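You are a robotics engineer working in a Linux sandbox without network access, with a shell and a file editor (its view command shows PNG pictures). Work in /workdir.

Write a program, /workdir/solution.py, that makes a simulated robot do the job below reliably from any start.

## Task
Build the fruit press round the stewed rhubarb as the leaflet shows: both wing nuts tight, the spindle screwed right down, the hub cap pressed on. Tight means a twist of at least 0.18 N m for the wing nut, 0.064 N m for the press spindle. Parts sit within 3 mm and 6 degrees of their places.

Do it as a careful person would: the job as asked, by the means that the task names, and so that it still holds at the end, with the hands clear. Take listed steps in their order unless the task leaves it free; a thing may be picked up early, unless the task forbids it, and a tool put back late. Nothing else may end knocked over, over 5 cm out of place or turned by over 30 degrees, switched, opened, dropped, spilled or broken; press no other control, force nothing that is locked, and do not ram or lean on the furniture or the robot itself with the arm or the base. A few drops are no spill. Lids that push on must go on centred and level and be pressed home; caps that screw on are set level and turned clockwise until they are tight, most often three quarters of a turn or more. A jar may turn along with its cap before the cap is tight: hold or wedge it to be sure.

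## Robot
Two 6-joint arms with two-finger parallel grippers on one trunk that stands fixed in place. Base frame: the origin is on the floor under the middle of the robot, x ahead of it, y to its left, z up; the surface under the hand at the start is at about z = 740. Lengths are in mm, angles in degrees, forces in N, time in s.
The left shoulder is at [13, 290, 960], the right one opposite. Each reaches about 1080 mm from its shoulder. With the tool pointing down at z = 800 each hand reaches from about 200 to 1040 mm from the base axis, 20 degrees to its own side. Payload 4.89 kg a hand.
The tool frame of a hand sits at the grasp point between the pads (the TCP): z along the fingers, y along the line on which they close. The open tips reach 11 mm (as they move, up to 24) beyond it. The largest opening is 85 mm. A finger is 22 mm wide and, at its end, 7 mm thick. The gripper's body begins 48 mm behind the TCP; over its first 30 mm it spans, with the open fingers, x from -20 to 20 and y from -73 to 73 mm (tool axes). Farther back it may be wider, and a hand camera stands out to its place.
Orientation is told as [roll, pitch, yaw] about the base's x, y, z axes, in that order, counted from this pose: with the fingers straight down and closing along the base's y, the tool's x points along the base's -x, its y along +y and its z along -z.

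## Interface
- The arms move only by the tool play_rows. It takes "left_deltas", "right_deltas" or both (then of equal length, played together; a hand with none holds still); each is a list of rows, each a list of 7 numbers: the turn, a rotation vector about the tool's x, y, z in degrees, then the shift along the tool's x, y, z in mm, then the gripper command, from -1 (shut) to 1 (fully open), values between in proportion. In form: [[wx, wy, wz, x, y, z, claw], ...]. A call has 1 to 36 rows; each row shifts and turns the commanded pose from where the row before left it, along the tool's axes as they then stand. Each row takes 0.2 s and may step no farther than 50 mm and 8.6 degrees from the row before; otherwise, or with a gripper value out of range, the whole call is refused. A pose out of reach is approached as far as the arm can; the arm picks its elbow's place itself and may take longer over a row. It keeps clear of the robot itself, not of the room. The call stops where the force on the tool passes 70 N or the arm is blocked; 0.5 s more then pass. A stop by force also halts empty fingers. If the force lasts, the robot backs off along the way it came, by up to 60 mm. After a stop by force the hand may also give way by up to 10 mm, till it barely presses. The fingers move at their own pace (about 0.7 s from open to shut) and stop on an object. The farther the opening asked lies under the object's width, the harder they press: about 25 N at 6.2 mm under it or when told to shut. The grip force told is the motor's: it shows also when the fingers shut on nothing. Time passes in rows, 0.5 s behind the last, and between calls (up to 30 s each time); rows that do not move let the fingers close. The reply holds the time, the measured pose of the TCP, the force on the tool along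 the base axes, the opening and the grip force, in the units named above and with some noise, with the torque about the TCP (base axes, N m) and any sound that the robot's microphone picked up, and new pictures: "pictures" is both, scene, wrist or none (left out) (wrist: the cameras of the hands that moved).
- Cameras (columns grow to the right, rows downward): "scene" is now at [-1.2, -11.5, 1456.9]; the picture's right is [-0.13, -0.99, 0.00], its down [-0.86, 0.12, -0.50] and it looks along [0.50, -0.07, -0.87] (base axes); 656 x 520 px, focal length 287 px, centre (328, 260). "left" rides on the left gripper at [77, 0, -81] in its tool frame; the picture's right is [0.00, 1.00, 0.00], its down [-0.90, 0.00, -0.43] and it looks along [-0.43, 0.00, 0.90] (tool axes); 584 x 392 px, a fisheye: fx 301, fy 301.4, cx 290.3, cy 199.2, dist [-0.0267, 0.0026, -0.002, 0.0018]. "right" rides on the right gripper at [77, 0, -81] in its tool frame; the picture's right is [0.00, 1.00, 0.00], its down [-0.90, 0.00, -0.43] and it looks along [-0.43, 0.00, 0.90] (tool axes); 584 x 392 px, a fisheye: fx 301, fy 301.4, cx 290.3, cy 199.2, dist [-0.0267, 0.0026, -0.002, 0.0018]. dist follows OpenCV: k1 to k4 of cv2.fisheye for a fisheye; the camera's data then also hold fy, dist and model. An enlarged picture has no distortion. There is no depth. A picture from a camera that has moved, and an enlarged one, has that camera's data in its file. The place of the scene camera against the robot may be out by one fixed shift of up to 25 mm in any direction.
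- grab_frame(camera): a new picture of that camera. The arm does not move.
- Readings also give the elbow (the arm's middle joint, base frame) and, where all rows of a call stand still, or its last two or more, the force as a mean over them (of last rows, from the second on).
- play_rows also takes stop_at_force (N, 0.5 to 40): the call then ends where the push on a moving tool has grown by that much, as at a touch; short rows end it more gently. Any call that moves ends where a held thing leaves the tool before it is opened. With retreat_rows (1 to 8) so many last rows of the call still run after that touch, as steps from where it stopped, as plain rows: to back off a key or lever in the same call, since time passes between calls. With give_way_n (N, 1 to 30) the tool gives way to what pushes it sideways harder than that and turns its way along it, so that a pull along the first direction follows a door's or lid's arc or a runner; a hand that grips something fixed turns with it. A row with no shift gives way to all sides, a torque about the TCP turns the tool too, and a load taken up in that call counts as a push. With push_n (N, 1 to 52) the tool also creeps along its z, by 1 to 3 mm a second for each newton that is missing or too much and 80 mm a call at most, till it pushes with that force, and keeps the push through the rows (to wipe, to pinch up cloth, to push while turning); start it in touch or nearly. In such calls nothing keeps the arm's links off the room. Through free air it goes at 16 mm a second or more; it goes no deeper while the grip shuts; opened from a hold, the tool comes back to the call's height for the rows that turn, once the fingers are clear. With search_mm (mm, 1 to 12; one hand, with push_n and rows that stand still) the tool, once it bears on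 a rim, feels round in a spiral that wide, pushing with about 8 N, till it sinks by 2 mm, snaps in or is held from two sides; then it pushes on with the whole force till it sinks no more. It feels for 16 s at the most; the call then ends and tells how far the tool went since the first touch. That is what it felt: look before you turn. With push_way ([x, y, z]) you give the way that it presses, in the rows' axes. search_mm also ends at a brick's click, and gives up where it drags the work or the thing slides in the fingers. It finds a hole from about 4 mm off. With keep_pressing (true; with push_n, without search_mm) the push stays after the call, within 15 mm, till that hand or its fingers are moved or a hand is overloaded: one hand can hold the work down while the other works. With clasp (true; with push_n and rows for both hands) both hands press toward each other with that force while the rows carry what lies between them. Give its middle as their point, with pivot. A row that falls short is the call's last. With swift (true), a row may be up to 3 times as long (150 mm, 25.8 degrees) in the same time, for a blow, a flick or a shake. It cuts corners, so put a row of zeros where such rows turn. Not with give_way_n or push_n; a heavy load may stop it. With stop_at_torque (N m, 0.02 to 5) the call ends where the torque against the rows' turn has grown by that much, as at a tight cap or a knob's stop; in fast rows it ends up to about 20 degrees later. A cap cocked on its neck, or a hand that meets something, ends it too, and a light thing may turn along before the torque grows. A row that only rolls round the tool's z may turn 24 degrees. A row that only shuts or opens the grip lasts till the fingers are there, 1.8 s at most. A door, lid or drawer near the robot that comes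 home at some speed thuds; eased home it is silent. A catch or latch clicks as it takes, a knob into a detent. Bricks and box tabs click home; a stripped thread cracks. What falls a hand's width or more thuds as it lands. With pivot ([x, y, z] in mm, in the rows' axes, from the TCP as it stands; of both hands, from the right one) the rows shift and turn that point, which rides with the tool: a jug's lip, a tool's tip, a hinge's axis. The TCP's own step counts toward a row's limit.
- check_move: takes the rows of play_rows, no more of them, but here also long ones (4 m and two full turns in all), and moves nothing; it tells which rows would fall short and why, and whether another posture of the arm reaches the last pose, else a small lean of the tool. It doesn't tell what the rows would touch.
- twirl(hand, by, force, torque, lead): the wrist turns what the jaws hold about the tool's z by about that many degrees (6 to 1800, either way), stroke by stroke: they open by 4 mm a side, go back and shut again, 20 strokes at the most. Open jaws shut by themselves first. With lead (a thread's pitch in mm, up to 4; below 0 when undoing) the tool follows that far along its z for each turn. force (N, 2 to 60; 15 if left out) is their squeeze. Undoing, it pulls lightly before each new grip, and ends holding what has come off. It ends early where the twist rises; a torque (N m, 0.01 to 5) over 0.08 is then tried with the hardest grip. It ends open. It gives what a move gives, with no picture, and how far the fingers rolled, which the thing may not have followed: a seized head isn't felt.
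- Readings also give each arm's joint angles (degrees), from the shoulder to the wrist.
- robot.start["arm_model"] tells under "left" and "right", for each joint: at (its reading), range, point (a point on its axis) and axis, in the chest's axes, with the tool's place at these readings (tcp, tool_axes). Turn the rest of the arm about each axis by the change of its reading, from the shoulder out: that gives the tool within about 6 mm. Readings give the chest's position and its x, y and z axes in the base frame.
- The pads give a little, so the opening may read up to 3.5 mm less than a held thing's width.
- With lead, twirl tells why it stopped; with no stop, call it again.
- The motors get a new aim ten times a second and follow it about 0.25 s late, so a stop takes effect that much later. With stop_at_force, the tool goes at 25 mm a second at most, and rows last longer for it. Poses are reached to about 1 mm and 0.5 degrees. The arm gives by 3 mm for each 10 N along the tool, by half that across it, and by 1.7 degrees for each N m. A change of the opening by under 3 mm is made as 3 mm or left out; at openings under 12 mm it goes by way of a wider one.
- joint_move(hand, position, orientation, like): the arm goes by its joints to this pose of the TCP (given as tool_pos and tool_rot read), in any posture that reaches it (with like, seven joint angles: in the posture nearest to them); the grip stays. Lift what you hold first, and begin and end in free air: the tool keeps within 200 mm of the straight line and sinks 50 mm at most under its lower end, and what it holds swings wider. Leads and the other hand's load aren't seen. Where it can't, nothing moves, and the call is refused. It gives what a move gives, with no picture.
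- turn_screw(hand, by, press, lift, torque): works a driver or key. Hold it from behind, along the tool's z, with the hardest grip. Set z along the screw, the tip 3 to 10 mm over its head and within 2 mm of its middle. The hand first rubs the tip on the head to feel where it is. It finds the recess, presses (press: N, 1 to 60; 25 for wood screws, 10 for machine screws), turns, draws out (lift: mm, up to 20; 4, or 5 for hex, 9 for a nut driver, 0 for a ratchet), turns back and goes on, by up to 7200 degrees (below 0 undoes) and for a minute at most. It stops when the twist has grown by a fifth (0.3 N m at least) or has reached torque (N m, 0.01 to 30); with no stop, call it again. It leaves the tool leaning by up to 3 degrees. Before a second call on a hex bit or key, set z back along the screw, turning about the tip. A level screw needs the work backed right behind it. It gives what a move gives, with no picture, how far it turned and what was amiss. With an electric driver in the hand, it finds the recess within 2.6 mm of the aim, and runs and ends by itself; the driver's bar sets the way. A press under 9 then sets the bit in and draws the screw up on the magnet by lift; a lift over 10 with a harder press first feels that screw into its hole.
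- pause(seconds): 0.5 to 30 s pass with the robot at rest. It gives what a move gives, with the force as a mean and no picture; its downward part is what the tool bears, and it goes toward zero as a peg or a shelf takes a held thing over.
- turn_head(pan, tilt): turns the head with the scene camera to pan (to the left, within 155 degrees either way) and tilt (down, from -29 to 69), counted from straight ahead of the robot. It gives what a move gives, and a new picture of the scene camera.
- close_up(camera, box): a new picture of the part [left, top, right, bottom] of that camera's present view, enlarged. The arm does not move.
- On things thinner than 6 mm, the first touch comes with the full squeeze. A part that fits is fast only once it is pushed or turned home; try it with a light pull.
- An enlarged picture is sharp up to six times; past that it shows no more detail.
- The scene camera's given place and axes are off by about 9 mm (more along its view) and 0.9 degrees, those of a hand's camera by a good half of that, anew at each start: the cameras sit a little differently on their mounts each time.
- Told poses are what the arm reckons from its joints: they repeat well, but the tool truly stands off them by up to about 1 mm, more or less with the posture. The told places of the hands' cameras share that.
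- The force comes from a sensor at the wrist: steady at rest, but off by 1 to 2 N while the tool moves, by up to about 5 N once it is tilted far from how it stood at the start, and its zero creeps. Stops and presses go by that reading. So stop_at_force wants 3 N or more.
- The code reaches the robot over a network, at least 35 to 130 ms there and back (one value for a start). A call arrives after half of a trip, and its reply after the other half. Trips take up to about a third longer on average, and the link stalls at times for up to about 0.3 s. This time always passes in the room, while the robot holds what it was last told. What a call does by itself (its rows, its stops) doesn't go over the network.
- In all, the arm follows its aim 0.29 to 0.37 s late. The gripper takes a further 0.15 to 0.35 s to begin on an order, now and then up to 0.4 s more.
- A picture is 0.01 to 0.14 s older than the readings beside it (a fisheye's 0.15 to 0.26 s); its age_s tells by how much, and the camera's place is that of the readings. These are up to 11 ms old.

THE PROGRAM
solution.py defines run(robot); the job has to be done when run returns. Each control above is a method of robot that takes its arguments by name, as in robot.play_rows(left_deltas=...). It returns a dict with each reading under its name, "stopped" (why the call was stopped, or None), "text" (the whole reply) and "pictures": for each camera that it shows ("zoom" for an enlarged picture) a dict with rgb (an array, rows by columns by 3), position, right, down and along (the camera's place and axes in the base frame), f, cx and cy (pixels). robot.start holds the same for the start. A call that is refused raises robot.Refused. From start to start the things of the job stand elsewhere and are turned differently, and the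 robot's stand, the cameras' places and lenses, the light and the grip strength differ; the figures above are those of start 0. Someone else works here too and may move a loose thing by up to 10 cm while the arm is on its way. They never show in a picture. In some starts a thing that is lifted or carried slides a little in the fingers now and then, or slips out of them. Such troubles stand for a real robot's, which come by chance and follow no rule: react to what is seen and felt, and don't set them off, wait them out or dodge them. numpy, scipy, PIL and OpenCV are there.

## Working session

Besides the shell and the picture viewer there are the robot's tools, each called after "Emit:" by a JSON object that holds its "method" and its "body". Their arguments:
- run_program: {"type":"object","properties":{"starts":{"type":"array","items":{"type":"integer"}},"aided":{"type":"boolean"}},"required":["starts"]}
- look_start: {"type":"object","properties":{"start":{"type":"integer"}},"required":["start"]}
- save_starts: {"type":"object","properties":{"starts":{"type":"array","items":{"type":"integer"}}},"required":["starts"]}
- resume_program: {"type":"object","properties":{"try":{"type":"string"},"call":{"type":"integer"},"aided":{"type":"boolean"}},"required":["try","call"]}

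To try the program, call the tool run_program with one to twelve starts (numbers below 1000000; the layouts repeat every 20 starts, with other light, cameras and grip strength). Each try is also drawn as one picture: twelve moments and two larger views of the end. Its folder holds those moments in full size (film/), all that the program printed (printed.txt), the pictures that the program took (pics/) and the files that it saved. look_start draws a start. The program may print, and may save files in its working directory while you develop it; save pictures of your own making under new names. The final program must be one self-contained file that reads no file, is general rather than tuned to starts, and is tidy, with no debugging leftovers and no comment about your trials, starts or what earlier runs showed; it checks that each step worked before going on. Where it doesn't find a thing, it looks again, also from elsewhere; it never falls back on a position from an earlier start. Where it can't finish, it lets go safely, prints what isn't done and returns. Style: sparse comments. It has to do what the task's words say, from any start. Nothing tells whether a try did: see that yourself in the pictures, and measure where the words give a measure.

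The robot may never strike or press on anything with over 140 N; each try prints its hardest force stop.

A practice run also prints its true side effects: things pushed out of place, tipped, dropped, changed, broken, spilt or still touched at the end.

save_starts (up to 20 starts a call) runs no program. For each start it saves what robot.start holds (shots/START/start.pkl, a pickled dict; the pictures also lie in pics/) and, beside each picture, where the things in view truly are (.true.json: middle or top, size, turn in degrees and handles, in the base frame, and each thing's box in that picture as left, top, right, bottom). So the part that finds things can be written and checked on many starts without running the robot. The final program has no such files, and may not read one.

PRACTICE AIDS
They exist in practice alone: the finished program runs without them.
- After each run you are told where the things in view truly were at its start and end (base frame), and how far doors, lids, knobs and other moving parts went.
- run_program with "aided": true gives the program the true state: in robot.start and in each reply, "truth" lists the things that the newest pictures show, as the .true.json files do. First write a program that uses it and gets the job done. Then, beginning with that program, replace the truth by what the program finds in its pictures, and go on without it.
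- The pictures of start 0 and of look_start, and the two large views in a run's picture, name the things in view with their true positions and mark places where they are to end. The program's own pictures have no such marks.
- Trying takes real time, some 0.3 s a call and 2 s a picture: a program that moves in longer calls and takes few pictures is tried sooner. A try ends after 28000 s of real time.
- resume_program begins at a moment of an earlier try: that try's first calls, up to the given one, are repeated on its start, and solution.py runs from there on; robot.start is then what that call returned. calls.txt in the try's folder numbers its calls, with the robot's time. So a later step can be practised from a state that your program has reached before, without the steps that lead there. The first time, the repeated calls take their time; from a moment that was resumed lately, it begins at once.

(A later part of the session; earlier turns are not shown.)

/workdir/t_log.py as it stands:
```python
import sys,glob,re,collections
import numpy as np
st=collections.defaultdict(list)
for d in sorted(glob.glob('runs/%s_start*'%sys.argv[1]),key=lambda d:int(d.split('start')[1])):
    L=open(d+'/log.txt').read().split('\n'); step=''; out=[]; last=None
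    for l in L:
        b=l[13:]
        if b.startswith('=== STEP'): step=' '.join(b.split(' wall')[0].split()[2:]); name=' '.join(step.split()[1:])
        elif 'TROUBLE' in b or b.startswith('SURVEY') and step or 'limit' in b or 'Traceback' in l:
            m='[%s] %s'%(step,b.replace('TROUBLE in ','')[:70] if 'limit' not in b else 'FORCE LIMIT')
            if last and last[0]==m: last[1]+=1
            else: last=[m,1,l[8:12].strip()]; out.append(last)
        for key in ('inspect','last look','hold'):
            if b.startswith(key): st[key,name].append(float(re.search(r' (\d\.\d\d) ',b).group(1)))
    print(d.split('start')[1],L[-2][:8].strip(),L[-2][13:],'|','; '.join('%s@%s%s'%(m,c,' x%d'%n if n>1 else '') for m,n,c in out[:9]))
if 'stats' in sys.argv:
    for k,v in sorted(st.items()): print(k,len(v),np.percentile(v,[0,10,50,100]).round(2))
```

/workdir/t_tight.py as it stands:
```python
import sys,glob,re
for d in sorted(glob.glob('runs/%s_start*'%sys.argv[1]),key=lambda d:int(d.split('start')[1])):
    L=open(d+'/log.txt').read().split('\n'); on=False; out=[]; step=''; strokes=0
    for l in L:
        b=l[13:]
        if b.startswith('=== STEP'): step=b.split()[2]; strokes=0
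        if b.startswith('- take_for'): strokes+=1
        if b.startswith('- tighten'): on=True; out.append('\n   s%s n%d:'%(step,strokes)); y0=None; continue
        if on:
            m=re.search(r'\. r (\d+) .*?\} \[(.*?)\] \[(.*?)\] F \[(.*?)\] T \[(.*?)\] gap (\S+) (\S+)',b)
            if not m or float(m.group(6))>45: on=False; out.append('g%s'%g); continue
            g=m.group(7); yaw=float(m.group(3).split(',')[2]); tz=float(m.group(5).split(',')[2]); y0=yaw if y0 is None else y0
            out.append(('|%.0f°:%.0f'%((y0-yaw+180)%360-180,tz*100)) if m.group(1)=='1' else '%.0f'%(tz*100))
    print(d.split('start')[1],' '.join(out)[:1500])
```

Emit:
{"method": "run_program", "body": {"starts": [183,185,186,187,190,192,194,197,198,199,212,219]}}

```text
start 183: the program ran to its end; ended at 1702 s after 1031 calls; force stops 0; side effects: none; picture: runs/027_start183/film.png
truly, at the start (base frame, mm): juice pan middle [615.0, 165.0, 761.0], turned -90.0 degrees; press basket middle [780.0, 165.0, 786.0], turned -90.0 degrees; half-round board middle [605.0, 299.0, 764.0], turned 0.0 degrees; pressing block middle [528.0, -226.0, 759.0], turned 101.0 degrees; spacer collar middle [555.0, -493.0, 752.0], turned 82.0 degrees; thick washer middle [695.0, -230.0, 758.0], turned -90.0 degrees; half-round board middle [711.0, 316.0, 764.0], turned -108.0 degrees; pressing block middle [538.0, -328.0, 759.0], turned -67.0 degrees; spacer collar middle [614.0, -363.0, 761.0], turned -160.0 degrees; thick washer middle [695.0, -290.0, 758.0], turned -90.0 degrees; pressure pad middle [797.0, -502.0, 747.0], turned -65.0 degrees; cross beam middle [800.0, -60.0, 759.0], turned -90.0 degrees; hand wheel middle [811.0, -338.0, 759.0], turned -7.0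 degrees; wing nut middle [625.0, -284.0, 757.0], turned -127.0 degrees; wing nut middle [621.0, -433.0, 757.0], turned -80.0 degrees; press spindle middle [750.0, -236.0, 764.0], turned 57.0 degrees
truly, at the end (base frame, mm): juice pan middle [641.0, -61.0, 785.0], turned -151.0 degrees; press basket middle [640.0, -61.0, 814.0], turned -50.0 degrees; half-round board middle [663.0, -60.0, 837.0], turned -91.0 degrees; pressing block middle [639.0, -40.0, 863.0], turned 90.0 degrees; spacer collar middle [639.0, -160.0, 887.0], turned 113.0 degrees; thick washer middle [639.0, 40.0, 920.0], turned -75.0 degrees; half-round board middle [617.0, -61.0, 837.0], turned 90.0 degrees; pressing block middle [640.0, -81.0, 863.0], turned 90.0 degrees; spacer collar middle [640.0, 40.0, 887.0], turned -105.0 degrees; thick washer middle [640.0, -159.0, 920.0], turned -75.0 degrees; pressure pad middle [640.0, -60.0, 880.0], turned -49.0 degrees; cross beam middle [640.0, -60.0, 909.0], turned -90.0 degrees; hand wheel middle [641.0, -60.0, 964.0], turned -30.0 degrees; wing nut middle [640.0, 40.0, 933.0], turned 50.0 degrees; wing nut middle [640.0, -160.0, 933.0], turned 28.0 degrees; press spindle middle [640.0, -60.0, 936.0], turned 31.0 degrees

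start 185: the program ran to its end; ended at 1723 s after 1027 calls; force stops 0; side effects: none; picture: runs/027_start185/film.png
truly, at the start (base frame, mm): juice pan middle [426.0, 161.0, 761.0], turned 100.0 degrees; press basket middle [580.0, 165.0, 786.0], turned -90.0 degrees; half-round board middle [492.0, 312.0, 764.0], turned 94.0 degrees; pressing block middle [347.0, -233.0, 759.0], turned 135.0 degrees; spacer collar middle [404.0, -497.0, 750.0], turned 170.0 degrees; thick washer middle [495.0, -230.0, 758.0], turned -90.0 degrees; half-round board middle [592.0, 318.0, 764.0], turned -72.0 degrees; pressing block middle [358.0, -441.0, 759.0], turned 4.0 degrees; spacer collar middle [575.0, -450.0, 761.0], turned 157.0 degrees; thick washer middle [495.0, -290.0, 758.0], turned -90.0 degrees; pressure pad middle [378.0, -329.0, 756.0], turned 94.0 degrees; cross beam middle [616.0, -44.0, 759.0], turned 106.0 degrees; hand wheel middle [585.0, -340.0, 759.0], turned -90.0 degrees; wing nut middle [456.0, -346.0, 757.0], turned 146.0 degrees; wing nut middle [478.0, -443.0, 757.0], turned -155.0 degrees; press spindle middle [553.0, -224.0, 764.0], turned 68.0 degrees
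truly, at the end (base frame, mm): juice pan middle [441.0, -60.0, 785.0], turned 28.0 degrees; press basket middle [440.0, -61.0, 814.0], turned -130.0 degrees; half-round board middle [463.0, -60.0, 837.0], turned -90.0 degrees; pressing block middle [439.0, -40.0, 863.0], turned 90.0 degrees; spacer collar middle [440.0, -161.0, 887.0], turned 51.0 degrees; thick washer middle [440.0, 39.0, 920.0], turned -60.0 degrees; half-round board middle [417.0, -60.0, 837.0], turned 90.0 degrees; pressing block middle [440.0, -80.0, 863.0], turned 89.0 degrees; spacer collar middle [440.0, 40.0, 887.0], turned -143.0 degrees; thick washer middle [440.0, -160.0, 920.0], turned -75.0 degrees; pressure pad middle [441.0, -60.0, 880.0], turned 124.0 degrees; cross beam middle [440.0, -59.0, 909.0], turned 90.0 degrees; hand wheel middle [440.0, -60.0, 964.0], turned 30.0 degrees; wing nut middle [440.0, 40.0, 933.0], turned 60.0 degrees; wing nut middle [440.0, -160.0, 933.0], turned 36.0 degrees; press spindle middle [440.0, -59.0, 936.0], turned -93.0 degrees

start 186: the program ran to its end; ended at 1950 s after 1177 calls; force stops 0; side effects: none; picture: runs/027_start186/film.png
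truly, at the start (base frame, mm): juice pan middle [438.0, 267.0, 761.0], turned -168.0 degrees; press basket middle [630.0, 265.0, 786.0], turned -90.0 degrees; half-round board middle [455.0, 398.0, 764.0], turned 0.0 degrees; pressing block middle [396.0, -152.0, 759.0], turned -91.0 degrees; spacer collar middle [380.0, -316.0, 761.0], turned -29.0 degrees; thick washer middle [545.0, -130.0, 758.0], turned -90.0 degrees; half-round board middle [585.0, 398.0, 764.0], turned 0.0 degrees; pressing block middle [457.0, -225.0, 759.0], turned -144.0 degrees; spacer collar middle [637.0, -404.0, 752.0], turned 168.0 degrees; thick washer middle [545.0, -190.0, 758.0], turned -90.0 degrees; pressure pad middle [413.0, -401.0, 747.0], turned 126.0 degrees; cross beam middle [650.0, 40.0, 759.0], turned -90.0 degrees; hand wheel middle [635.0, -240.0, 759.0], turned -90.0 degrees; wing nut middle [543.0, -277.0, 757.0], turned 2.0 degrees; wing nut middle [533.0, -397.0, 748.0], turned -114.0 degrees; press spindle middle [677.0, -150.0, 764.0], turned -32.0 degrees
truly, at the end (base frame, mm): juice pan middle [490.0, 39.0, 785.0], turned -90.0 degrees; press basket middle [490.0, 39.0, 814.0], turned -71.0 degrees; half-round board middle [514.0, 39.0, 837.0], turned -90.0 degrees; pressing block middle [490.0, 60.0, 863.0], turned -90.0 degrees; spacer collar middle [490.0, 140.0, 887.0], turned 14.0 degrees; thick washer middle [491.0, 140.0, 920.0], turned -75.0 degrees; half-round board middle [467.0, 40.0, 837.0], turned 90.0 degrees; pressing block middle [490.0, 19.0, 863.0], turned -90.0 degrees; spacer collar middle [489.0, -61.0, 887.0], turned -162.0 degrees; thick washer middle [489.0, -60.0, 920.0], turned -76.0 degrees; pressure pad middle [490.0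, 40.0, 880.0], turned 126.0 degrees; cross beam middle [490.0, 40.0, 909.0], turned -90.0 degrees; hand wheel middle [490.0, 40.0, 964.0], turned -30.0 degrees; wing nut middle [490.0, 140.0, 933.0], turned 59.0 degrees; wing nut middle [490.0, -60.0, 933.0], turned 49.0 degrees; press spindle middle [490.0, 40.0, 936.0], turned 118.0 degrees

start 187: the program ran to its end; ended at 1856 s after 1064 calls; force stops 0; side effects: none; picture: runs/027_start187/film.png
truly, at the start (base frame, mm): juice pan middle [303.0, 216.0, 761.0], turned -172.0 degrees; press basket middle [480.0, 215.0, 786.0], turned -90.0 degrees; half-round board middle [382.0, 362.0, 764.0], turned -142.0 degrees; pressing block middle [319.0, -232.0, 759.0], turned 109.0 degrees; spacer collar middle [201.0, -138.0, 750.0], turned -90.0 degrees; thick washer middle [395.0, -180.0, 758.0], turned -90.0 degrees; half-round board middle [493.0, 334.0, 764.0], turned 118.0 degrees; pressing block middle [271.0, -419.0, 759.0], turned -90.0 degrees; spacer collar middle [357.0, -347.0, 761.0], turned 92.0 degrees; thick washer middle [395.0, -240.0, 758.0], turned -90.0 degrees; pressure pad middle [226.0, -256.0, 756.0], turned -155.0 degrees; cross beam middle [504.0, 17.0, 759.0], turned -111.0 degrees; hand wheel middle [514.0, -311.0, 759.0], turned -161.0 degrees; wing nut middle [409.0, -323.0, 757.0], turned -42.0 degrees; wing nut middle [341.0, -444.0, 748.0], turned -90.0 degrees; press spindle middle [482.0, -233.0, 764.0], turned -17.0 degrees
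truly, at the end (base frame, mm): juice pan middle [340.0, -10.0, 785.0], turned 149.0 degrees; press basket middle [342.0, -9.0, 814.0], turned -110.0 degrees; half-round board middle [365.0, -10.0, 837.0], turned -90.0 degrees; pressing block middle [340.0, 10.0, 863.0], turned 90.0 degrees; spacer collar middle [340.0, 90.0, 887.0], turned 0.0 degrees; thick washer middle [340.0, 90.0, 920.0], turned -61.0 degrees; half-round board middle [316.0, -9.0, 837.0], turned 90.0 degrees; pressing block middle [339.0, -30.0, 863.0], turned 90.0 degrees; spacer collar middle [340.0, -110.0, 887.0], turned 136.0 degrees; thick washer middle [340.0, -110.0, 920.0], turned -88.0 degrees; pressure pad middle [340.0, -10.0, 880.0], turned -95.0 degrees; cross beam middle [340.0, -10.0, 909.0], turned -90.0 degrees; hand wheel middle [340.0, -10.0, 964.0], turned -90.0 degrees; wing nut middle [340.0, 90.0, 933.0], turned 68.0 degrees; wing nut middle [340.0, -110.0, 933.0], turned 49.0 degrees; press spindle middle [340.0, -10.0, 936.0], turned 16.0 degrees

start 190: the program ran to its end; ended at 1705 s after 999 calls; force stops 0; side effects: none; picture: runs/027_start190/film.png
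truly, at the start (base frame, mm): juice pan middle [365.0, 215.0, 761.0], turned -90.0 degrees; press basket middle [530.0, 215.0, 786.0], turned -90.0 degrees; half-round board middle [344.0, 346.0, 764.0], turned -24.0 degrees; pressing block middle [346.0, -314.0, 759.0], turned 102.0 degrees; spacer collar middle [365.0, -445.0, 750.0], turned 2.0 degrees; thick washer middle [445.0, -180.0, 758.0], turned -90.0 degrees; half-round board middle [556.0, 359.0, 764.0], turned 20.0 degrees; pressing block middle [309.0, -396.0, 759.0], turned 167.0 degrees; spacer collar middle [320.0, -224.0, 761.0], turned -55.0 degrees; thick washer middle [445.0, -240.0, 758.0], turned -90.0 degrees; pressure pad middle [549.0, -393.0, 756.0], turned -47.0 degrees; cross beam middle [550.0, -10.0, 759.0], turned -90.0 degrees; hand wheel middle [535.0, -290.0, 759.0], turned -90.0 degrees; wing nut middle [445.0, -297.0, 757.0], turned -157.0 degrees; wing nut middle [417.0, -425.0, 748.0], turned 155.0 degrees; press spindle middle [492.0, -179.0, 764.0], turned 67.0 degrees
truly, at the end (base frame, mm): juice pan middle [389.0, -10.0, 785.0], turned -29.0 degrees; press basket middle [390.0, -9.0, 814.0], turned -51.0 degrees; half-round board middle [414.0, -11.0, 837.0], turned -90.0 degrees; pressing block middle [390.0, 10.0, 863.0], turned 90.0 degrees; spacer collar middle [390.0, -110.0, 887.0], turned 30.0 degrees; thick washer middle [389.0, 90.0, 920.0], turned -60.0 degrees; half-round board middle [366.0, -10.0, 837.0], turned 90.0 degrees; pressing block middle [388.0, -30.0, 863.0], turned -90.0 degrees; spacer collar middle [390.0, 90.0, 887.0], turned -25.0 degrees; thick washer middle [390.0, -110.0, 920.0], turned -75.0 degrees; pressure pad middle [390.0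, -10.0, 880.0], turned -2.0 degrees; cross beam middle [390.0, -9.0, 909.0], turned -90.0 degrees; hand wheel middle [391.0, -9.0, 964.0], turned -90.0 degrees; wing nut middle [390.0, 90.0, 933.0], turned 59.0 degrees; wing nut middle [390.0, -110.0, 933.0], turned 48.0 degrees; press spindle middle [390.0, -9.0, 936.0], turned 134.0 degrees

start 192: the program ran to its end; ended at 1912 s after 1116 calls; force stops 0; side effects: none; picture: runs/027_start192/film.png
truly, at the start (base frame, mm): juice pan middle [315.0, 115.0, 761.0], turned -90.0 degrees; press basket middle [472.0, 129.0, 786.0], turned -12.0 degrees; half-round board middle [313.0, 257.0, 764.0], turned -171.0 degrees; pressing block middle [370.0, -554.0, 755.0], turned -36.0 degrees; spacer collar middle [298.0, -463.0, 761.0], turned -118.0 degrees; thick washer middle [395.0, -280.0, 758.0], turned -90.0 degrees; half-round board middle [454.0, 261.0, 764.0], turned 35.0 degrees; pressing block middle [241.0, -546.0, 750.0], turned 83.0 degrees; spacer collar middle [519.0, -548.0, 752.0], turned -94.0 degrees; thick washer middle [395.0, -340.0, 758.0], turned -90.0 degrees; pressure pad middle [285.0, -407.0, 756.0], turned -90.0 degrees; cross beam middle [500.0, -110.0, 759.0], turned -90.0 degrees; hand wheel middle [485.0, -390.0, 759.0], turned -90.0 degrees; wing nut middle [375.0, -398.0, 757.0], turned 56.0 degrees; wing nut middle [356.0, -474.0, 757.0], turned -13.0 degrees; press spindle middle [490.0, -290.0, 797.0], turned -90.0 degrees
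truly, at the end (base frame, mm): juice pan middle [340.0, -111.0, 785.0], turned -90.0 degrees; press basket middle [341.0, -111.0, 814.0], turned 10.0 degrees; half-round board middle [363.0, -110.0, 837.0], turned -89.0 degrees; pressing block middle [340.0, -89.0, 863.0], turned 90.0 degrees; spacer collar middle [340.0, -10.0, 887.0], turned -63.0 degrees; thick washer middle [340.0, -9.0, 920.0], turned -60.0 degrees; half-round board middle [317.0, -109.0, 837.0], turned 90.0 degrees; pressing block middle [340.0, -129.0, 863.0], turned -91.0 degrees; spacer collar middle [340.0, -209.0, 887.0], turned -58.0 degrees; thick washer middle [340.0, -209.0, 920.0], turned -62.0 degrees; pressure pad middle [340.0, -110.0, 880.0], turned -120.0 degrees; cross beam middle [340.0, -110.0, 909.0], turned -90.0 degrees; hand wheel middle [341.0, -110.0, 964.0], turned -30.0 degrees; wing nut middle [340.0, -10.0, 933.0], turned 59.0 degrees; wing nut middle [340.0, -210.0, 933.0], turned 28.0 degrees; press spindle middle [340.0, -110.0, 936.0], turned -57.0 degrees

start 194: the program ran to its end; ended at 1852 s after 1032 calls; force stops 0; side effects: none; picture: runs/027_start194/film.png
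truly, at the start (base frame, mm): juice pan middle [365.0, 115.0, 761.0], turned -90.0 degrees; press basket middle [544.0, 125.0, 786.0], turned 20.0 degrees; half-round board middle [355.0, 249.0, 764.0], turned 0.0 degrees; pressing block middle [284.0, -276.0, 759.0], turned 104.0 degrees; spacer collar middle [299.0, -498.0, 761.0], turned 136.0 degrees; thick washer middle [445.0, -280.0, 758.0], turned -90.0 degrees; half-round board middle [485.0, 249.0, 764.0], turned 0.0 degrees; pressing block middle [386.0, -472.0, 759.0], turned 103.0 degrees; spacer collar middle [278.0, -413.0, 761.0], turned 154.0 degrees; thick washer middle [445.0, -340.0, 758.0], turned -90.0 degrees; pressure pad middle [335.0, -407.0, 756.0], turned -90.0 degrees; cross beam middle [550.0, -110.0, 759.0], turned -90.0 degrees; hand wheel middle [535.0, -390.0, 759.0], turned -90.0 degrees; wing nut middle [442.0, -414.0, 757.0], turned 59.0 degrees; wing nut middle [381.0, -533.0, 749.0], turned 18.0 degrees; press spindle middle [495.0, -307.0, 764.0], turned 161.0 degrees
truly, at the end (base frame, mm): juice pan middle [392.0, -110.0, 785.0], turned -151.0 degrees; press basket middle [390.0, -111.0, 814.0], turned 50.0 degrees; half-round board middle [415.0, -110.0, 837.0], turned -90.0 degrees; pressing block middle [390.0, -89.0, 863.0], turned 90.0 degrees; thick washer middle [390.0, -10.0, 920.0], turned -60.0 degrees; half-round board middle [368.0, -110.0, 837.0], turned 90.0 degrees; pressing block middle [391.0, -130.0, 863.0], turned -90.0 degrees; spacer collar middle [390.0, -10.0, 887.0], turned -80.0 degrees; thick washer middle [390.0, -210.0, 920.0], turned -75.0 degrees; pressure pad middle [390.0, -109.0, 880.0], turned -45.0 degrees; cross beam middle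 [391.0, -110.0, 909.0], turned -90.0 degrees; hand wheel middle [391.0, -110.0, 964.0], turned -90.0 degrees; wing nut middle [390.0, -10.0, 933.0], turned 58.0 degrees; wing nut middle [390.0, -210.0, 933.0], turned 26.0 degrees; press spindle middle [391.0, -110.0, 936.0], turned 108.0 degrees; hub cap middle [391.0, -110.0, 984.0], turned -99.0 degrees

start 197: the program ran to its end; ended at 1748 s after 1014 calls; force stops 0; side effects: none; picture: runs/027_start197/film.png
truly, at the start (base frame, mm): juice pan middle [465.0, 165.0, 761.0], turned -90.0 degrees; press basket middle [630.0, 165.0, 786.0], turned -90.0 degrees; half-round board middle [455.0, 298.0, 764.0], turned 0.0 degrees; pressing block middle [373.0, -236.0, 759.0], turned -29.0 degrees; spacer collar middle [465.0, -284.0, 761.0], turned -163.0 degrees; thick washer middle [545.0, -230.0, 758.0], turned -90.0 degrees; half-round board middle [599.0, 315.0, 764.0], turned 125.0 degrees; pressing block middle [562.0, -500.0, 750.0], turned -103.0 degrees; spacer collar middle [641.0, -380.0, 761.0], turned 98.0 degrees; thick washer middle [545.0, -290.0, 758.0], turned -90.0 degrees; pressure pad middle [381.0, -327.0, 756.0], turned 114.0 degrees; cross beam middle [650.0, -60.0, 759.0], turned -90.0 degrees; hand wheel middle [427.0, -495.0, 755.0], turned -89.0 degrees; wing nut middle [591.0, -316.0, 757.0], turned 87.0 degrees; wing nut middle [507.0, -339.0, 757.0], turned -76.0 degrees; press spindle middle [650.0, -278.0, 764.0], turned 26.0 degrees
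truly, at the end (base frame, mm): juice pan middle [489.0, -61.0, 785.0], turned -28.0 degrees; press basket middle [490.0, -61.0, 814.0], turned -90.0 degrees; half-round board middle [513.0, -60.0, 837.0], turned -90.0 degrees; pressing block middle [489.0, -40.0, 863.0], turned -90.0 degrees; spacer collar middle [490.0, 40.0, 887.0], turned -133.0 degrees; thick washer middle [490.0, 40.0, 920.0], turned -60.0 degrees; half-round board middle [466.0, -60.0, 837.0], turned 90.0 degrees; pressing block middle [490.0, -79.0, 863.0], turned 90.0 degrees; spacer collar middle [490.0, -159.0, 887.0], turned 128.0 degrees; thick washer middle [489.0, -160.0, 920.0], turned -75.0 degrees; pressure pad middle [490.0, -60.0, 880.0], turned 100.0 degrees; cross beam middle [490.0, -60.0, 909.0], turned -90.0 degrees; hand wheel middle [490.0, -60.0, 964.0], turned -30.0 degrees; wing nut middle [490.0, 40.0, 933.0], turned 54.0 degrees; wing nut middle [490.0, -160.0, 933.0], turned -142.0 degrees; press spindle middle [490.0, -60.0, 936.0], turned -113.0 degrees

start 198: the program ran to its end; ended at 1701 s after 1017 calls; force stops 0; side effects: none; picture: runs/027_start198/film.png
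truly, at the start (base frame, mm): juice pan middle [389.0, 210.0, 761.0], turned 169.0 degrees; press basket middle [583.0, 197.0, 786.0], turned 95.0 degrees; half-round board middle [407.0, 366.0, 764.0], turned -121.0 degrees; pressing block middle [429.0, -181.0, 759.0], turned 97.0 degrees; spacer collar middle [470.0, -451.0, 752.0], turned 19.0 degrees; thick washer middle [495.0, -180.0, 758.0], turned -90.0 degrees; half-round board middle [560.0, 360.0, 764.0], turned -32.0 degrees; pressing block middle [395.0, -240.0, 759.0], turned -90.0 degrees; spacer collar middle [353.0, -451.0, 752.0], turned 105.0 degrees; thick washer middle [495.0, -240.0, 758.0], turned -90.0 degrees; pressure pad middle [321.0, -372.0, 756.0], turned 117.0 degrees; cross beam middle [600.0, -10.0, 759.0], turned -90.0 degrees; hand wheel middle [608.0, -284.0, 759.0], turned -168.0 degrees; wing nut middle [455.0, -284.0, 757.0], turned 42.0 degrees; wing nut middle [527.0, -402.0, 757.0], turned -31.0 degrees; press spindle middle [600.0, -149.0, 764.0], turned 7.0 degrees
truly, at the end (base frame, mm): juice pan middle [440.0, -10.0, 785.0], turned 90.0 degrees; press basket middle [440.0, -10.0, 814.0], turned 150.0 degrees; half-round board middle [463.0, -10.0, 837.0], turned -90.0 degrees; pressing block middle [439.0, 11.0, 863.0], turned 90.0 degrees; spacer collar middle [440.0, 91.0, 887.0], turned 80.0 degrees; thick washer middle [440.0, 90.0, 920.0], turned -60.0 degrees; half-round board middle [417.0, -10.0, 837.0], turned 90.0 degrees; pressing block middle [440.0, -29.0, 863.0], turned -91.0 degrees; spacer collar middle [440.0, -110.0, 887.0], turned 164.0 degrees; thick washer middle [439.0, -110.0, 920.0], turned -75.0 degrees; pressure pad middle [440.0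, -9.0, 880.0], turned 176.0 degrees; cross beam middle [440.0, -10.0, 909.0], turned -90.0 degrees; hand wheel middle [440.0, -10.0, 964.0], turned -149.0 degrees; wing nut middle [440.0, 90.0, 933.0], turned 57.0 degrees; wing nut middle [440.0, -110.0, 933.0], turned 36.0 degrees; press spindle middle [440.0, -10.0, 936.0], turned 22.0 degrees

start 199: the program ran to its end; ended at 1840 s after 1019 calls; force stops 0; side effects: none; picture: runs/027_start199/film.png
truly, at the start (base frame, mm): juice pan middle [365.0, 165.0, 761.0], turned -90.0 degrees; press basket middle [530.0, 165.0, 786.0], turned -90.0 degrees; half-round board middle [355.0, 299.0, 764.0], turned 0.0 degrees; pressing block middle [339.0, -272.0, 759.0], turned -178.0 degrees; spacer collar middle [371.0, -457.0, 761.0], turned 59.0 degrees; thick washer middle [445.0, -230.0, 758.0], turned -90.0 degrees; half-round board middle [556.0, 279.0, 764.0], turned 145.0 degrees; pressing block middle [297.0, -489.0, 750.0], turned 75.0 degrees; spacer collar middle [495.0, -425.0, 761.0], turned 3.0 degrees; thick washer middle [445.0, -290.0, 758.0], turned -90.0 degrees; pressure pad middle [289.0, -390.0, 756.0], turned -179.0 degrees; cross beam middle [550.0, -60.0, 759.0], turned -90.0 degrees; hand wheel middle [523.0, -338.0, 759.0], turned 165.0 degrees; wing nut middle [431.0, -382.0, 757.0], turned -153.0 degrees; wing nut middle [452.0, -485.0, 748.0], turned 32.0 degrees; press spindle middle [566.0, -212.0, 764.0], turned 68.0 degrees
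truly, at the end (base frame, mm): juice pan middle [389.0, -60.0, 785.0], turned -29.0 degrees; press basket middle [389.0, -61.0, 814.0], turned -51.0 degrees; half-round board middle [413.0, -60.0, 837.0], turned -90.0 degrees; pressing block middle [389.0, -40.0, 863.0], turned -90.0 degrees; spacer collar middle [389.0, -160.0, 887.0], turned 103.0 degrees; thick washer middle [389.0, 40.0, 920.0], turned -61.0 degrees; half-round board middle [366.0, -61.0, 837.0], turned 90.0 degrees; pressing block middle [389.0, -81.0, 863.0], turned -90.0 degrees; spacer collar middle [390.0, 40.0, 887.0], turned 63.0 degrees; thick washer middle [390.0, -159.0, 920.0], turned -80.0 degrees; pressure pad middle [389.0, -60.0, 880.0], turned -74.0 degrees; cross beam middle [390.0, -61.0, 909.0], turned -90.0 degrees; hand wheel middle [390.0, -60.0, 964.0], turned -150.0 degrees; wing nut middle [390.0, 40.0, 933.0], turned 60.0 degrees; wing nut middle [390.0, -160.0, 933.0], turned 41.0 degrees; press spindle middle [390.0, -61.0, 936.0], turned -147.0 degrees

start 212: the program ran to its end; ended at 1900 s after 1068 calls; force stops 0; side effects: none; picture: runs/027_start212/film.png
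truly, at the start (base frame, mm): juice pan middle [315.0, 115.0, 761.0], turned -90.0 degrees; press basket middle [472.0, 129.0, 786.0], turned -12.0 degrees; half-round board middle [313.0, 257.0, 764.0], turned -171.0 degrees; pressing block middle [370.0, -554.0, 755.0], turned -36.0 degrees; spacer collar middle [298.0, -463.0, 761.0], turned -118.0 degrees; thick washer middle [395.0, -280.0, 758.0], turned -90.0 degrees; half-round board middle [454.0, 261.0, 764.0], turned 35.0 degrees; pressing block middle [241.0, -546.0, 750.0], turned 83.0 degrees; spacer collar middle [519.0, -548.0, 752.0], turned -94.0 degrees; thick washer middle [395.0, -340.0, 758.0], turned -90.0 degrees; pressure pad middle [285.0, -407.0, 756.0], turned -90.0 degrees; cross beam middle [500.0, -110.0, 759.0], turned -90.0 degrees; hand wheel middle [485.0, -390.0, 759.0], turned -90.0 degrees; wing nut middle [375.0, -398.0, 757.0], turned 56.0 degrees; wing nut middle [356.0, -474.0, 757.0], turned -13.0 degrees; press spindle middle [490.0, -290.0, 797.0], turned -90.0 degrees
truly, at the end (base frame, mm): juice pan middle [340.0, -110.0, 785.0], turned -90.0 degrees; press basket middle [341.0, -109.0, 814.0], turned -50.0 degrees; half-round board middle [363.0, -109.0, 837.0], turned -90.0 degrees; pressing block middle [340.0, -89.0, 863.0], turned 90.0 degrees; spacer collar middle [341.0, -9.0, 887.0], turned 47.0 degrees; thick washer middle [340.0, -10.0, 920.0], turned -46.0 degrees; half-round board middle [316.0, -109.0, 837.0], turned 90.0 degrees; pressing block middle [340.0, -129.0, 863.0], turned -90.0 degrees; spacer collar middle [340.0, -209.0, 887.0], turned -57.0 degrees; thick washer middle [340.0, -209.0, 920.0], turned -60.0 degrees; pressure pad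 middle [340.0, -109.0, 880.0], turned -105.0 degrees; cross beam middle [340.0, -110.0, 909.0], turned -90.0 degrees; hand wheel middle [340.0, -109.0, 964.0], turned -30.0 degrees; wing nut middle [340.0, -10.0, 933.0], turned 58.0 degrees; wing nut middle [340.0, -210.0, 933.0], turned 27.0 degrees; press spindle middle [340.0, -110.0, 936.0], turned -51.0 degrees

start 219: the program ran to its end; ended at 2242 s after 1205 calls; force stops 0; side effects: none; picture: runs/027_start219/film.png
truly, at the start (base frame, mm): juice pan middle [365.0, 165.0, 761.0], turned -90.0 degrees; press basket middle [530.0, 165.0, 786.0], turned -90.0 degrees; half-round board middle [355.0, 299.0, 764.0], turned 0.0 degrees; pressing block middle [339.0, -272.0, 759.0], turned -178.0 degrees; spacer collar middle [371.0, -457.0, 761.0], turned 59.0 degrees; thick washer middle [445.0, -230.0, 758.0], turned -90.0 degrees; half-round board middle [556.0, 279.0, 764.0], turned 145.0 degrees; pressing block middle [297.0, -489.0, 750.0], turned 75.0 degrees; spacer collar middle [495.0, -425.0, 761.0], turned 3.0 degrees; thick washer middle [445.0, -290.0, 758.0], turned -90.0 degrees; pressure pad middle [289.0, -390.0, 756.0], turned -179.0 degrees; cross beam middle [550.0, -60.0, 759.0], turned -90.0 degrees; hand wheel middle [523.0, -338.0, 759.0], turned 165.0 degrees; wing nut middle [431.0, -382.0, 757.0], turned -153.0 degrees; wing nut middle [452.0, -485.0, 748.0], turned 32.0 degrees; press spindle middle [566.0, -212.0, 764.0], turned 68.0 degrees
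truly, at the end (base frame, mm): juice pan middle [389.0, -59.0, 785.0], turned -32.0 degrees; press basket middle [389.0, -60.0, 814.0], turned -56.0 degrees; half-round board middle [414.0, -62.0, 837.0], turned -92.0 degrees; pressing block middle [389.0, -39.0, 863.0], turned -89.0 degrees; spacer collar middle [390.0, -160.0, 887.0], turned 104.0 degrees; thick washer middle [390.0, 41.0, 920.0], turned -60.0 degrees; half-round board middle [368.0, -59.0, 837.0], turned 90.0 degrees; pressing block middle [390.0, -79.0, 863.0], turned -89.0 degrees; spacer collar middle [391.0, 41.0, 887.0], turned 64.0 degrees; thick washer middle [390.0, -159.0, 920.0], turned -61.0 degrees; pressure pad middle [391.0, -59.0, 880.0], turned -104.0 degrees; cross beam middle [390.0, -59.0, 909.0], turned -90.0 degrees; hand wheel middle [390.0, -60.0, 964.0], turned -150.0 degrees; wing nut middle [390.0, 40.0, 933.0], turned 60.0 degrees; wing nut middle [390.0, -160.0, 933.0], turned 42.0 degrees; press spindle middle [390.0, -59.0, 936.0], turned 108.0 degrees
```

```bash
cd /workdir; for d in runs/027_*; do echo "$d: $(cat $d/printed.txt | head -3)"; done; python3 t_log.py 027 | cut -c1-900
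```

```text
runs/027_start183: 
runs/027_start185: 
runs/027_start186: 
runs/027_start187: 
runs/027_start190: 
runs/027_start192: 
runs/027_start194: 
runs/027_start197: 
runs/027_start198: 
runs/027_start199: 
runs/027_start212: 
runs/027_start219: 
183 1701.5 END done 17 wall 2934 cpu 234 | [2 half-round board] put : stopped in row 5 (left hand): the held thing left the tool; the @137
185 1722.8 END done 17 wall 2918 cpu 240 | [0 juice pan] pick : the juice pan has moved@70
186 1950.2 END done 17 wall 3501 cpu 274 | [13 wing nut] put : stopped in row 8 (right hand): the held thing left the tool; the@680
187 1855.5 END done 17 wall 3088 cpu 255 | [3 half-round board] pick : the half-round board has moved@165; [7 spacer collar] put : there is no way to the place of the spacer collar@320
190 1704.5 END done 17 wall 2985 cpu 237 | 
192 1912.0 END done 17 wall 3144 cpu 272 | [1 basket] put : stopped in row 5 (left hand): the held thing left the tool; the @110; [7 spacer collar] put : stopped in row 5 (right hand): the held thing left the tool; the@326; [13 wing nut] put : stopped in row 22 (right hand): the held thing left the tool; th@696
194 1852.2 END done 17 wall 3155 cpu 243 | [13 wing nut] pick : the fingers missed the wing nut@638
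197 1747.7 END done 17 wall 2921 cpu 246 | [9 cross beam] pick : stopped in row 5 (right hand): the held thing left the tool; th@360; [13 wing nut] pick : the fingers missed the wing nut@670
198 1700.7 END done 17 wall 2999 cpu 237 | 
199 1839.7 END done 17 wall 2970 cpu 255 | 
212 1899.7 END done 17 wall 3077 cpu 278 | [1 basket] pick : the basket has moved@102; [9 cross beam] put : stopped in row 6 (right hand): the held thing left the tool; the@379; [9 cross beam] SURVEY@386
219 2242.0 END done 17 wall 3584 cpu 299 | [16 hub cap] pick : stopped in row 5 (right hand): the held thing left the tool; th@1072; [16 hub cap] pick : stopped in row 5 (left hand): the held thing left the tool; the@1120
```

```bash
cd /workdir; python3 t_tight.py 027 | cut -c1-300; ls runs/027_start219/film; grep -n "snap" runs/027_start*/log.txt | cut -c1-200 | head -20
```

```text
183 
   s12 n11: -6 |2°:24 10 |5°:20 9 |8°:17 9 |12°:12 5 |15°:9 6 |18°:5 1 |21°:1 -6 |24°:1 -5 |27°:16 12 |29°:24 10 |32°:31 23 |35°:34 18 |38°:39 24 |41°:44 30 |44°:50 34 |47°:51 35 g41.6 
   s13 n11: -1 |2°:17 12 |6°:13 7 |9°:10 -2 |12°:6 -5 |15°:2 -3 |18°:-2 -3 |20°:13 8 |23°:19 5 |26°:24 13 |29°:25 10 |32°:33 15 |35°:35 21 |38°:41 29 |41°:45 25 |44°:49 35 |46°:59 44 g42.3 
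   s14 n4: -7 |2°:14 13 |6°:13 11 |8°:13 13 |9°:1 -2 g0.2
185 
   s12 n11: -7 |2°:11 6 |5°:12 9 |9°:6 0 |12°:4 -2 |15°:6 0 |17°:16 13 |20°:20 14 |23°:25 16 |26°:25 16 |29°:32 22 |32°:33 22 |35°:45 35 |38°:47 32 |41°:54 41 g42.7 
   s13 n11: -4 |3°:21 14 |6°:17 3 |9°:14 7 |12°:11 9 |15°:7 0 |18°:3 -2 |21°:10 6 |24°:21 5 |27°:24 9 |30°:31 20 |32°:34 14 |36°:35 26 |38°:44 21 |41°:50 20 |44°:54 48 |47°:64 34 g42.4 
   s14 n4: -4 |3°:11 9 |6°:11 11 |9°:13 12 |12°:13 12 |12°:3 2 g0.1
186 
   s12 n11: -9 |3°:21 13 |6°:22 12 |8°:26 14 |11°:31 17 |14°:35 20 |17°:34 25 |20°:50 34 |23°:56 39 g36.9 
   s13 n11: -7 |3°:11 4 |6°:6 1 |9°:5 1 |12°:-1 -4 |15°:-1 -6 |18°:4 -1 |21°:13 7 |24°:19 15 |27°:19 16 |29°:22 15 |32°:26 19 |35°:30 17 |38°:37 22 |41°:44 29 |44°:44 34 |47°:47 36 g36.6 
   s14 n3: 2 |3°:4 3 |6°:3 1 |9°:1 0 |12°:4 4 |15°:2 1 |18°:3 1 |21°:3 3 |24°:5 3 |27°:3 2 |30°:3 2 |33°:4 3 |36°:4 2 |39°:2 2 |42°:2 1 |45°:2 0 |48°:4 4 |51°:2 2 |54°:0 0 |57°:2 2 |60°:4 3 |63°:1 0 |66°:4 3 |69°:4 3 |72°:3 2 |75°:3 4 |78°:3 2 |81°:4 2 |84°:4 3 |87°:6 5 |90°:5 4 |93°:5 4 |96°:5 3 |9
   s14 n4: -1 |3°:3 3 |6°:3 0 |9°:1 -1 |12°:1 2 |15°:2 1 |18°:3 2 |21°:4 4 |24°:3 3 |27°:4 3 |30°:4 5 |33°:5 3 |36°:4 4 |39°:1 0 |42°:4 2 |45°:2 1 |48°:4 4 |51°:1 0 |54°:1 2 |57°:3 3 |60°:4 2 |63°:4 2 |66°:4 4 |69°:3 1 |72°:3 2 |75°:5 4 |78°:3 1 |81°:6 4 |84°:8 7 |87°:8 7 |90°:9 8 |93°:12 11 |96°:12
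187 
   s12 n11: -11 |2°:14 10 |6°:17 12 |8°:17 11 |12°:25 19 |14°:25 23 |17°:31 23 |20°:40 29 |23°:38 20 |26°:46 33 |29°:51 38 g19.7 
   s13 n11: -6 |2°:16 10 |6°:23 11 |8°:21 18 |11°:29 22 |14°:37 31 |17°:35 21 |20°:43 34 |23°:51 36 g19.9 
   s14 n4: -9 |3°:11 10 |6°:11 10 |9°:14 13 |9°:2 1 g0.1
190 
   s12 n11: -9 |3°:11 6 |6°:6 3 |9°:2 -4 |12°:0 -4 |15°:-5 -7 |18°:9 6 |21°:13 9 |24°:15 8 |27°:20 13 |29°:25 17 |32°:27 14 |35°:34 19 |38°:40 30 |41°:46 29 |44°:51 35 g34.7 
   s13 n11: -2 |3°:15 10 |6°:12 5 |9°:9 1 |12°:5 -1 |15°:2 -3 |18°:-1 -9 |21°:-5 -9 |24°:8 3 |27°:15 4 |30°:19 13 |32°:20 7 |36°:29 20 |38°:32 23 |41°:40 28 |44°:46 34 |47°:41 19 |50°:47 46 g34.4 
   s14 n4: -9 |3°:9 7 |6°:11 10 |9°:12 11 |9°:0 -1 g0.1
192 
   s12 n11: -9 |3°:20 12 |5°:17 13 |9°:14 10 |12°:11 5 |15°:8 -2 |18°:4 -5 |21°:0 -6 |24°:0 -2 |27°:14 8 |30°:24 9 |32°:26 15 |35°:33 20 |38°:35 17 |41°:42 28 |44°:41 23 |47°:54 34 g37.2 
   s13 n11: -11 |3°:18 4 |6°:18 14 |9°:15 -3 |12°:10 6 |15°:5 -13 |18°:4 -8 |21°:1 -10 |24°:4 -4 |26°:17 6 |30°:22 2 |32°:26 6 |35°:33 27 |38°:30 22 |41°:43 40 |44°:46 20 |47°:56 28 g37.7 
   s14 n4: -7 |3°:10 9 |6°:10 9 |9°:12 11 |9°:0 -2 g0.1
194 
   s12 n11: -7 |3°:9 3 |6°:7 2 |9°:3 1 |12°:0 -2 |15°:-6 -9 |18°:6 2 |21°:13 10 |24°:15 7 |26°:18 11 |29°:23 14 |33°:26 11 |35°:32 14 |38°:37 21 |41°:45 25 |44°:45 38 |47°:54 32 g32.5 
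   s13 n11: -3 |3°:9 4 |6°:4 1 |9°:3 -3 |12°:0 -4 |15°:-6 -9 |18°:2 -4 |21°:4 8 |24°:13 1 |27°:16 14 |29°:22 14 |33°:25 8 |35°:32 10 |38°:36 15 |41°:32 36 |44°:43 13 |47°:54 22 |50°:58 46 g32.8 
   s14 n4: -12 |2°:7 6 |6°:8 8 |8°:7 6 |11°:9 8 |14°:40 40 |15°:-3 -4 g0.0
197 
   s12 n11: -5 |2°:19 15 |5°:18 12 |8°:24 14 |11°:27 16 |14°:28 31 |17°:42 31 |20°:45 32 g33.4 
   s13 n11: 5 |3°:8 7 |6°:23 12 |9°:27 22 |11°:31 25 |14°:38 21 |17°:41 27 |20°:47 25 |23°:53 31 |26°:59 40 g33.5 
   s14 n4: -2 |3°:13 13 |6°:12 12 |9°:13 13 |9°:4 2 g0.0
198 
   s12 n11: -8 |3°:12 7 |5°:20 10 |8°:16 9 |12°:12 5 |15°:9 0 |18°:5 -9 |21°:1 -11 |24°:2 -7 |26°:18 10 |29°:23 12 |32°:30 19 |35°:32 21 |38°:39 28 |41°:43 22 |44°:50 28 |47°:53 28 g43.9 
   s13 n11: -7 |2°:16 13 |5°:24 10 |9°:20 8 |12°:16 8 |15°:11 -10 |18°:9 -7 |21°:5 -8 |24°:2 -15 |26°:12 -6 |29°:22 10 |32°:25 7 |35°:34 22 |38°:39 22 |41°:43 18 |44°:45 22 |47°:56 40 |50°:65 55 g43.7 
   s14 n4: -8 |3°:7 7 |6°:10 8 |8°:11 10 |12°:11 9 |12°:-1 -2 g0.1
199 
   s12 n11: -9 |3°:16 13 |6°:22 11 |8°:27 13 |11°:33 17 |14°:33 24 |17°:41 26 |20°:46 35 |23°:53 34 g23.6 
   s13 n11: -6 |2°:18 13 |6°:23 20 |8°:27 17 |11°:28 24 |14°:33 27 |17°:41 29 |20°:45 23 |23°:50 26 g23.7 
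   s14 n4: -9 |2°:32 31 |3°:3 2 g0.0
212 
   s12 n11: -12 |3°:19 3 |6°:18 12 |8°:16 5 |12°:14 11 |15°:9 -1 |18°:6 3 |21°:1 -6 |24°:-1 -8 |27°:0 -5 |30°:16 12 |32°:24 8 |35°:28 11 |38°:32 21 |41°:36 20 |44°:33 24 |47°:44 32 |50°:44 35 g37.2 
   s13 n11: -11 |2°:13 4 |5°:16 -2 |8°:14 2 |12°:11 -2 |15°:6 -8 |18°:4 -13 |21°:0 -17 |24°:-8 -18 |27°:7 2 |29°:19 13 |32°:22 0 |35°:27 9 |38°:30 18 |41°:35 31 |44°:43 13 |47°:48 17 |50°:54 37 g36.3 
   s14 n4: -9 |3°:8 6 |6°:6 5 |9°:9 8 |9°:-3 -4 g0.0
219 
   s12 n11: -15 |2°:13 9 |5°:21 16 |8°:22 12 |11°:28 20 |14°:32 21 |17°:37 24 |20°:44 27 |23°:49 38 g22.6 
   s13 n11: -9 |2°:14 6 |5°:17 8 |8°:23 16 |11°:26 13 |14°:32 18 |17°:39 27 |20°:38 34 |23°:47 36 g22.7 
   s14 n4: -8 |3°:6 6 |6°:9 7 |9°:9 9 |12°:12 12 |15°:12 11 |15°:0 -4 g0.0
00_0s.png
01_50s.png
02_134s.png
03_195s.png
04_326s.png
05_513s.png
06_795s.png
07_1035s.png
08_1274s.png
09_1496s.png
10_1841s.png
11_2242s.png
runs/027_start183/log.txt:971: 1685.1 1020      . r 14 {'push_n': 52} [639.9, -60.6, 1015.4] [0.7, -0.3, -59.7] F [-7.2, -4.0, 50.6] T [-0.05, 0.08, 0.02] gap 0.0 32.1  ['heard: snap']
runs/027_start185/log.txt:956: 1686.2 1002      . r 5 {'stop_at_force': 15} [439.6, -59.5, 1002.2] [0.6, 0.7, -29.7] F [-1.0, -1.5, 12.7] T [-0.11, 0.14, 0.06] gap 21.8 42.9  ['heard: snap']
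runs/027_start186/log.txt:1107: 1914.2 1153      . r 5 {'stop_at_force': 15} [489.6, 39.1, 1003.2] [0.5, -0.3, 60.5] F [-0.2, -3.1, 0.1] T [-0.13, 0.03, 0.06] gap 21.6 37.3 STOP stopped in row 5 (righ
runs/027_start187/log.txt:1004: 1841.0 1054      . r 14 {'push_n': 52} [340.3, -9.8, 1014.5] [0.3, -0.2, -30.1] F [-6.0, -5.6, 51.2] T [-0.04, 0.27, 0.02] gap 0.0 9.6  ['heard: snap']
runs/027_start190/log.txt:941: 1689.6  989      . r 14 {'push_n': 52} [389.2, -9.4, 1014.6] [0.3, -0.2, -30.3] F [-10.2, -7.7, 51.3] T [-0.07, 0.18, -0.01] gap 0.0 24.7  ['heard: snap']
runs/027_start192/log.txt:1035: 1870.6 1091      . r 5 {'stop_at_force': 15} [331.6, -101.3, 1000.8] [0.2, -25.5, -45.3] F [-0.6, 1.7, -1.4] T [-0.21, -0.07, -0.04] gap 21.6 38.0 STOP stopped in row 5
runs/027_start194/log.txt:975: 1835.9 1022      . r 14 {'push_n': 52} [390.9, -110.2, 1014.0] [-0.5, 0.3, 105.0] F [-7.5, -4.9, 51.5] T [-0.22, 0.24, -0.04] gap 0.0 22.7  ['heard: snap']
runs/027_start197/log.txt:955: 1732.6 1004      . r 14 {'push_n': 52} [489.8, -60.0, 1014.7] [0.4, -0.4, -45.3] F [-7.8, -7.1, 51.6] T [0.06, 0.29, 0.04] gap 0.0 24.7  ['heard: snap']
runs/027_start198/log.txt:950: 1663.9  992      . r 5 {'stop_at_force': 15} [439.1, -9.6, 1001.8] [-0.5, 0.3, -165.2] F [-3.0, -0.4, 2.3] T [0.1, 0.12, -0.02] gap 22.0 43.6 STOP stopped in row 5 (righ
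runs/027_start199/log.txt:959: 1824.2 1009      . r 14 {'push_n': 52} [388.7, -61.4, 1014.3] [0.3, -0.2, -15.2] F [-7.5, -6.2, 50.7] T [-0.22, 0.16, 0.02] gap 0.0 14.6  ['heard: snap']
runs/027_start212/log.txt:990: 1861.6 1044      . r 5 {'stop_at_force': 15} [342.8, -120.0, 1002.8] [0.1, -18.7, 105.0] F [-3.2, 4.2, 1.0] T [-0.07, 0.0, 0.01] gap 21.6 36.7 STOP stopped in row 5 (rig
runs/027_start219/log.txt:1119: 2225.5 1195      . r 14 {'push_n': 52} [389.7, -59.3, 1014.3] [-0.1, -0.4, 14.7] F [-8.0, -5.6, 50.4] T [-0.22, 0.09, 0.03] gap 0.0 12.7  ['heard: snap']
```

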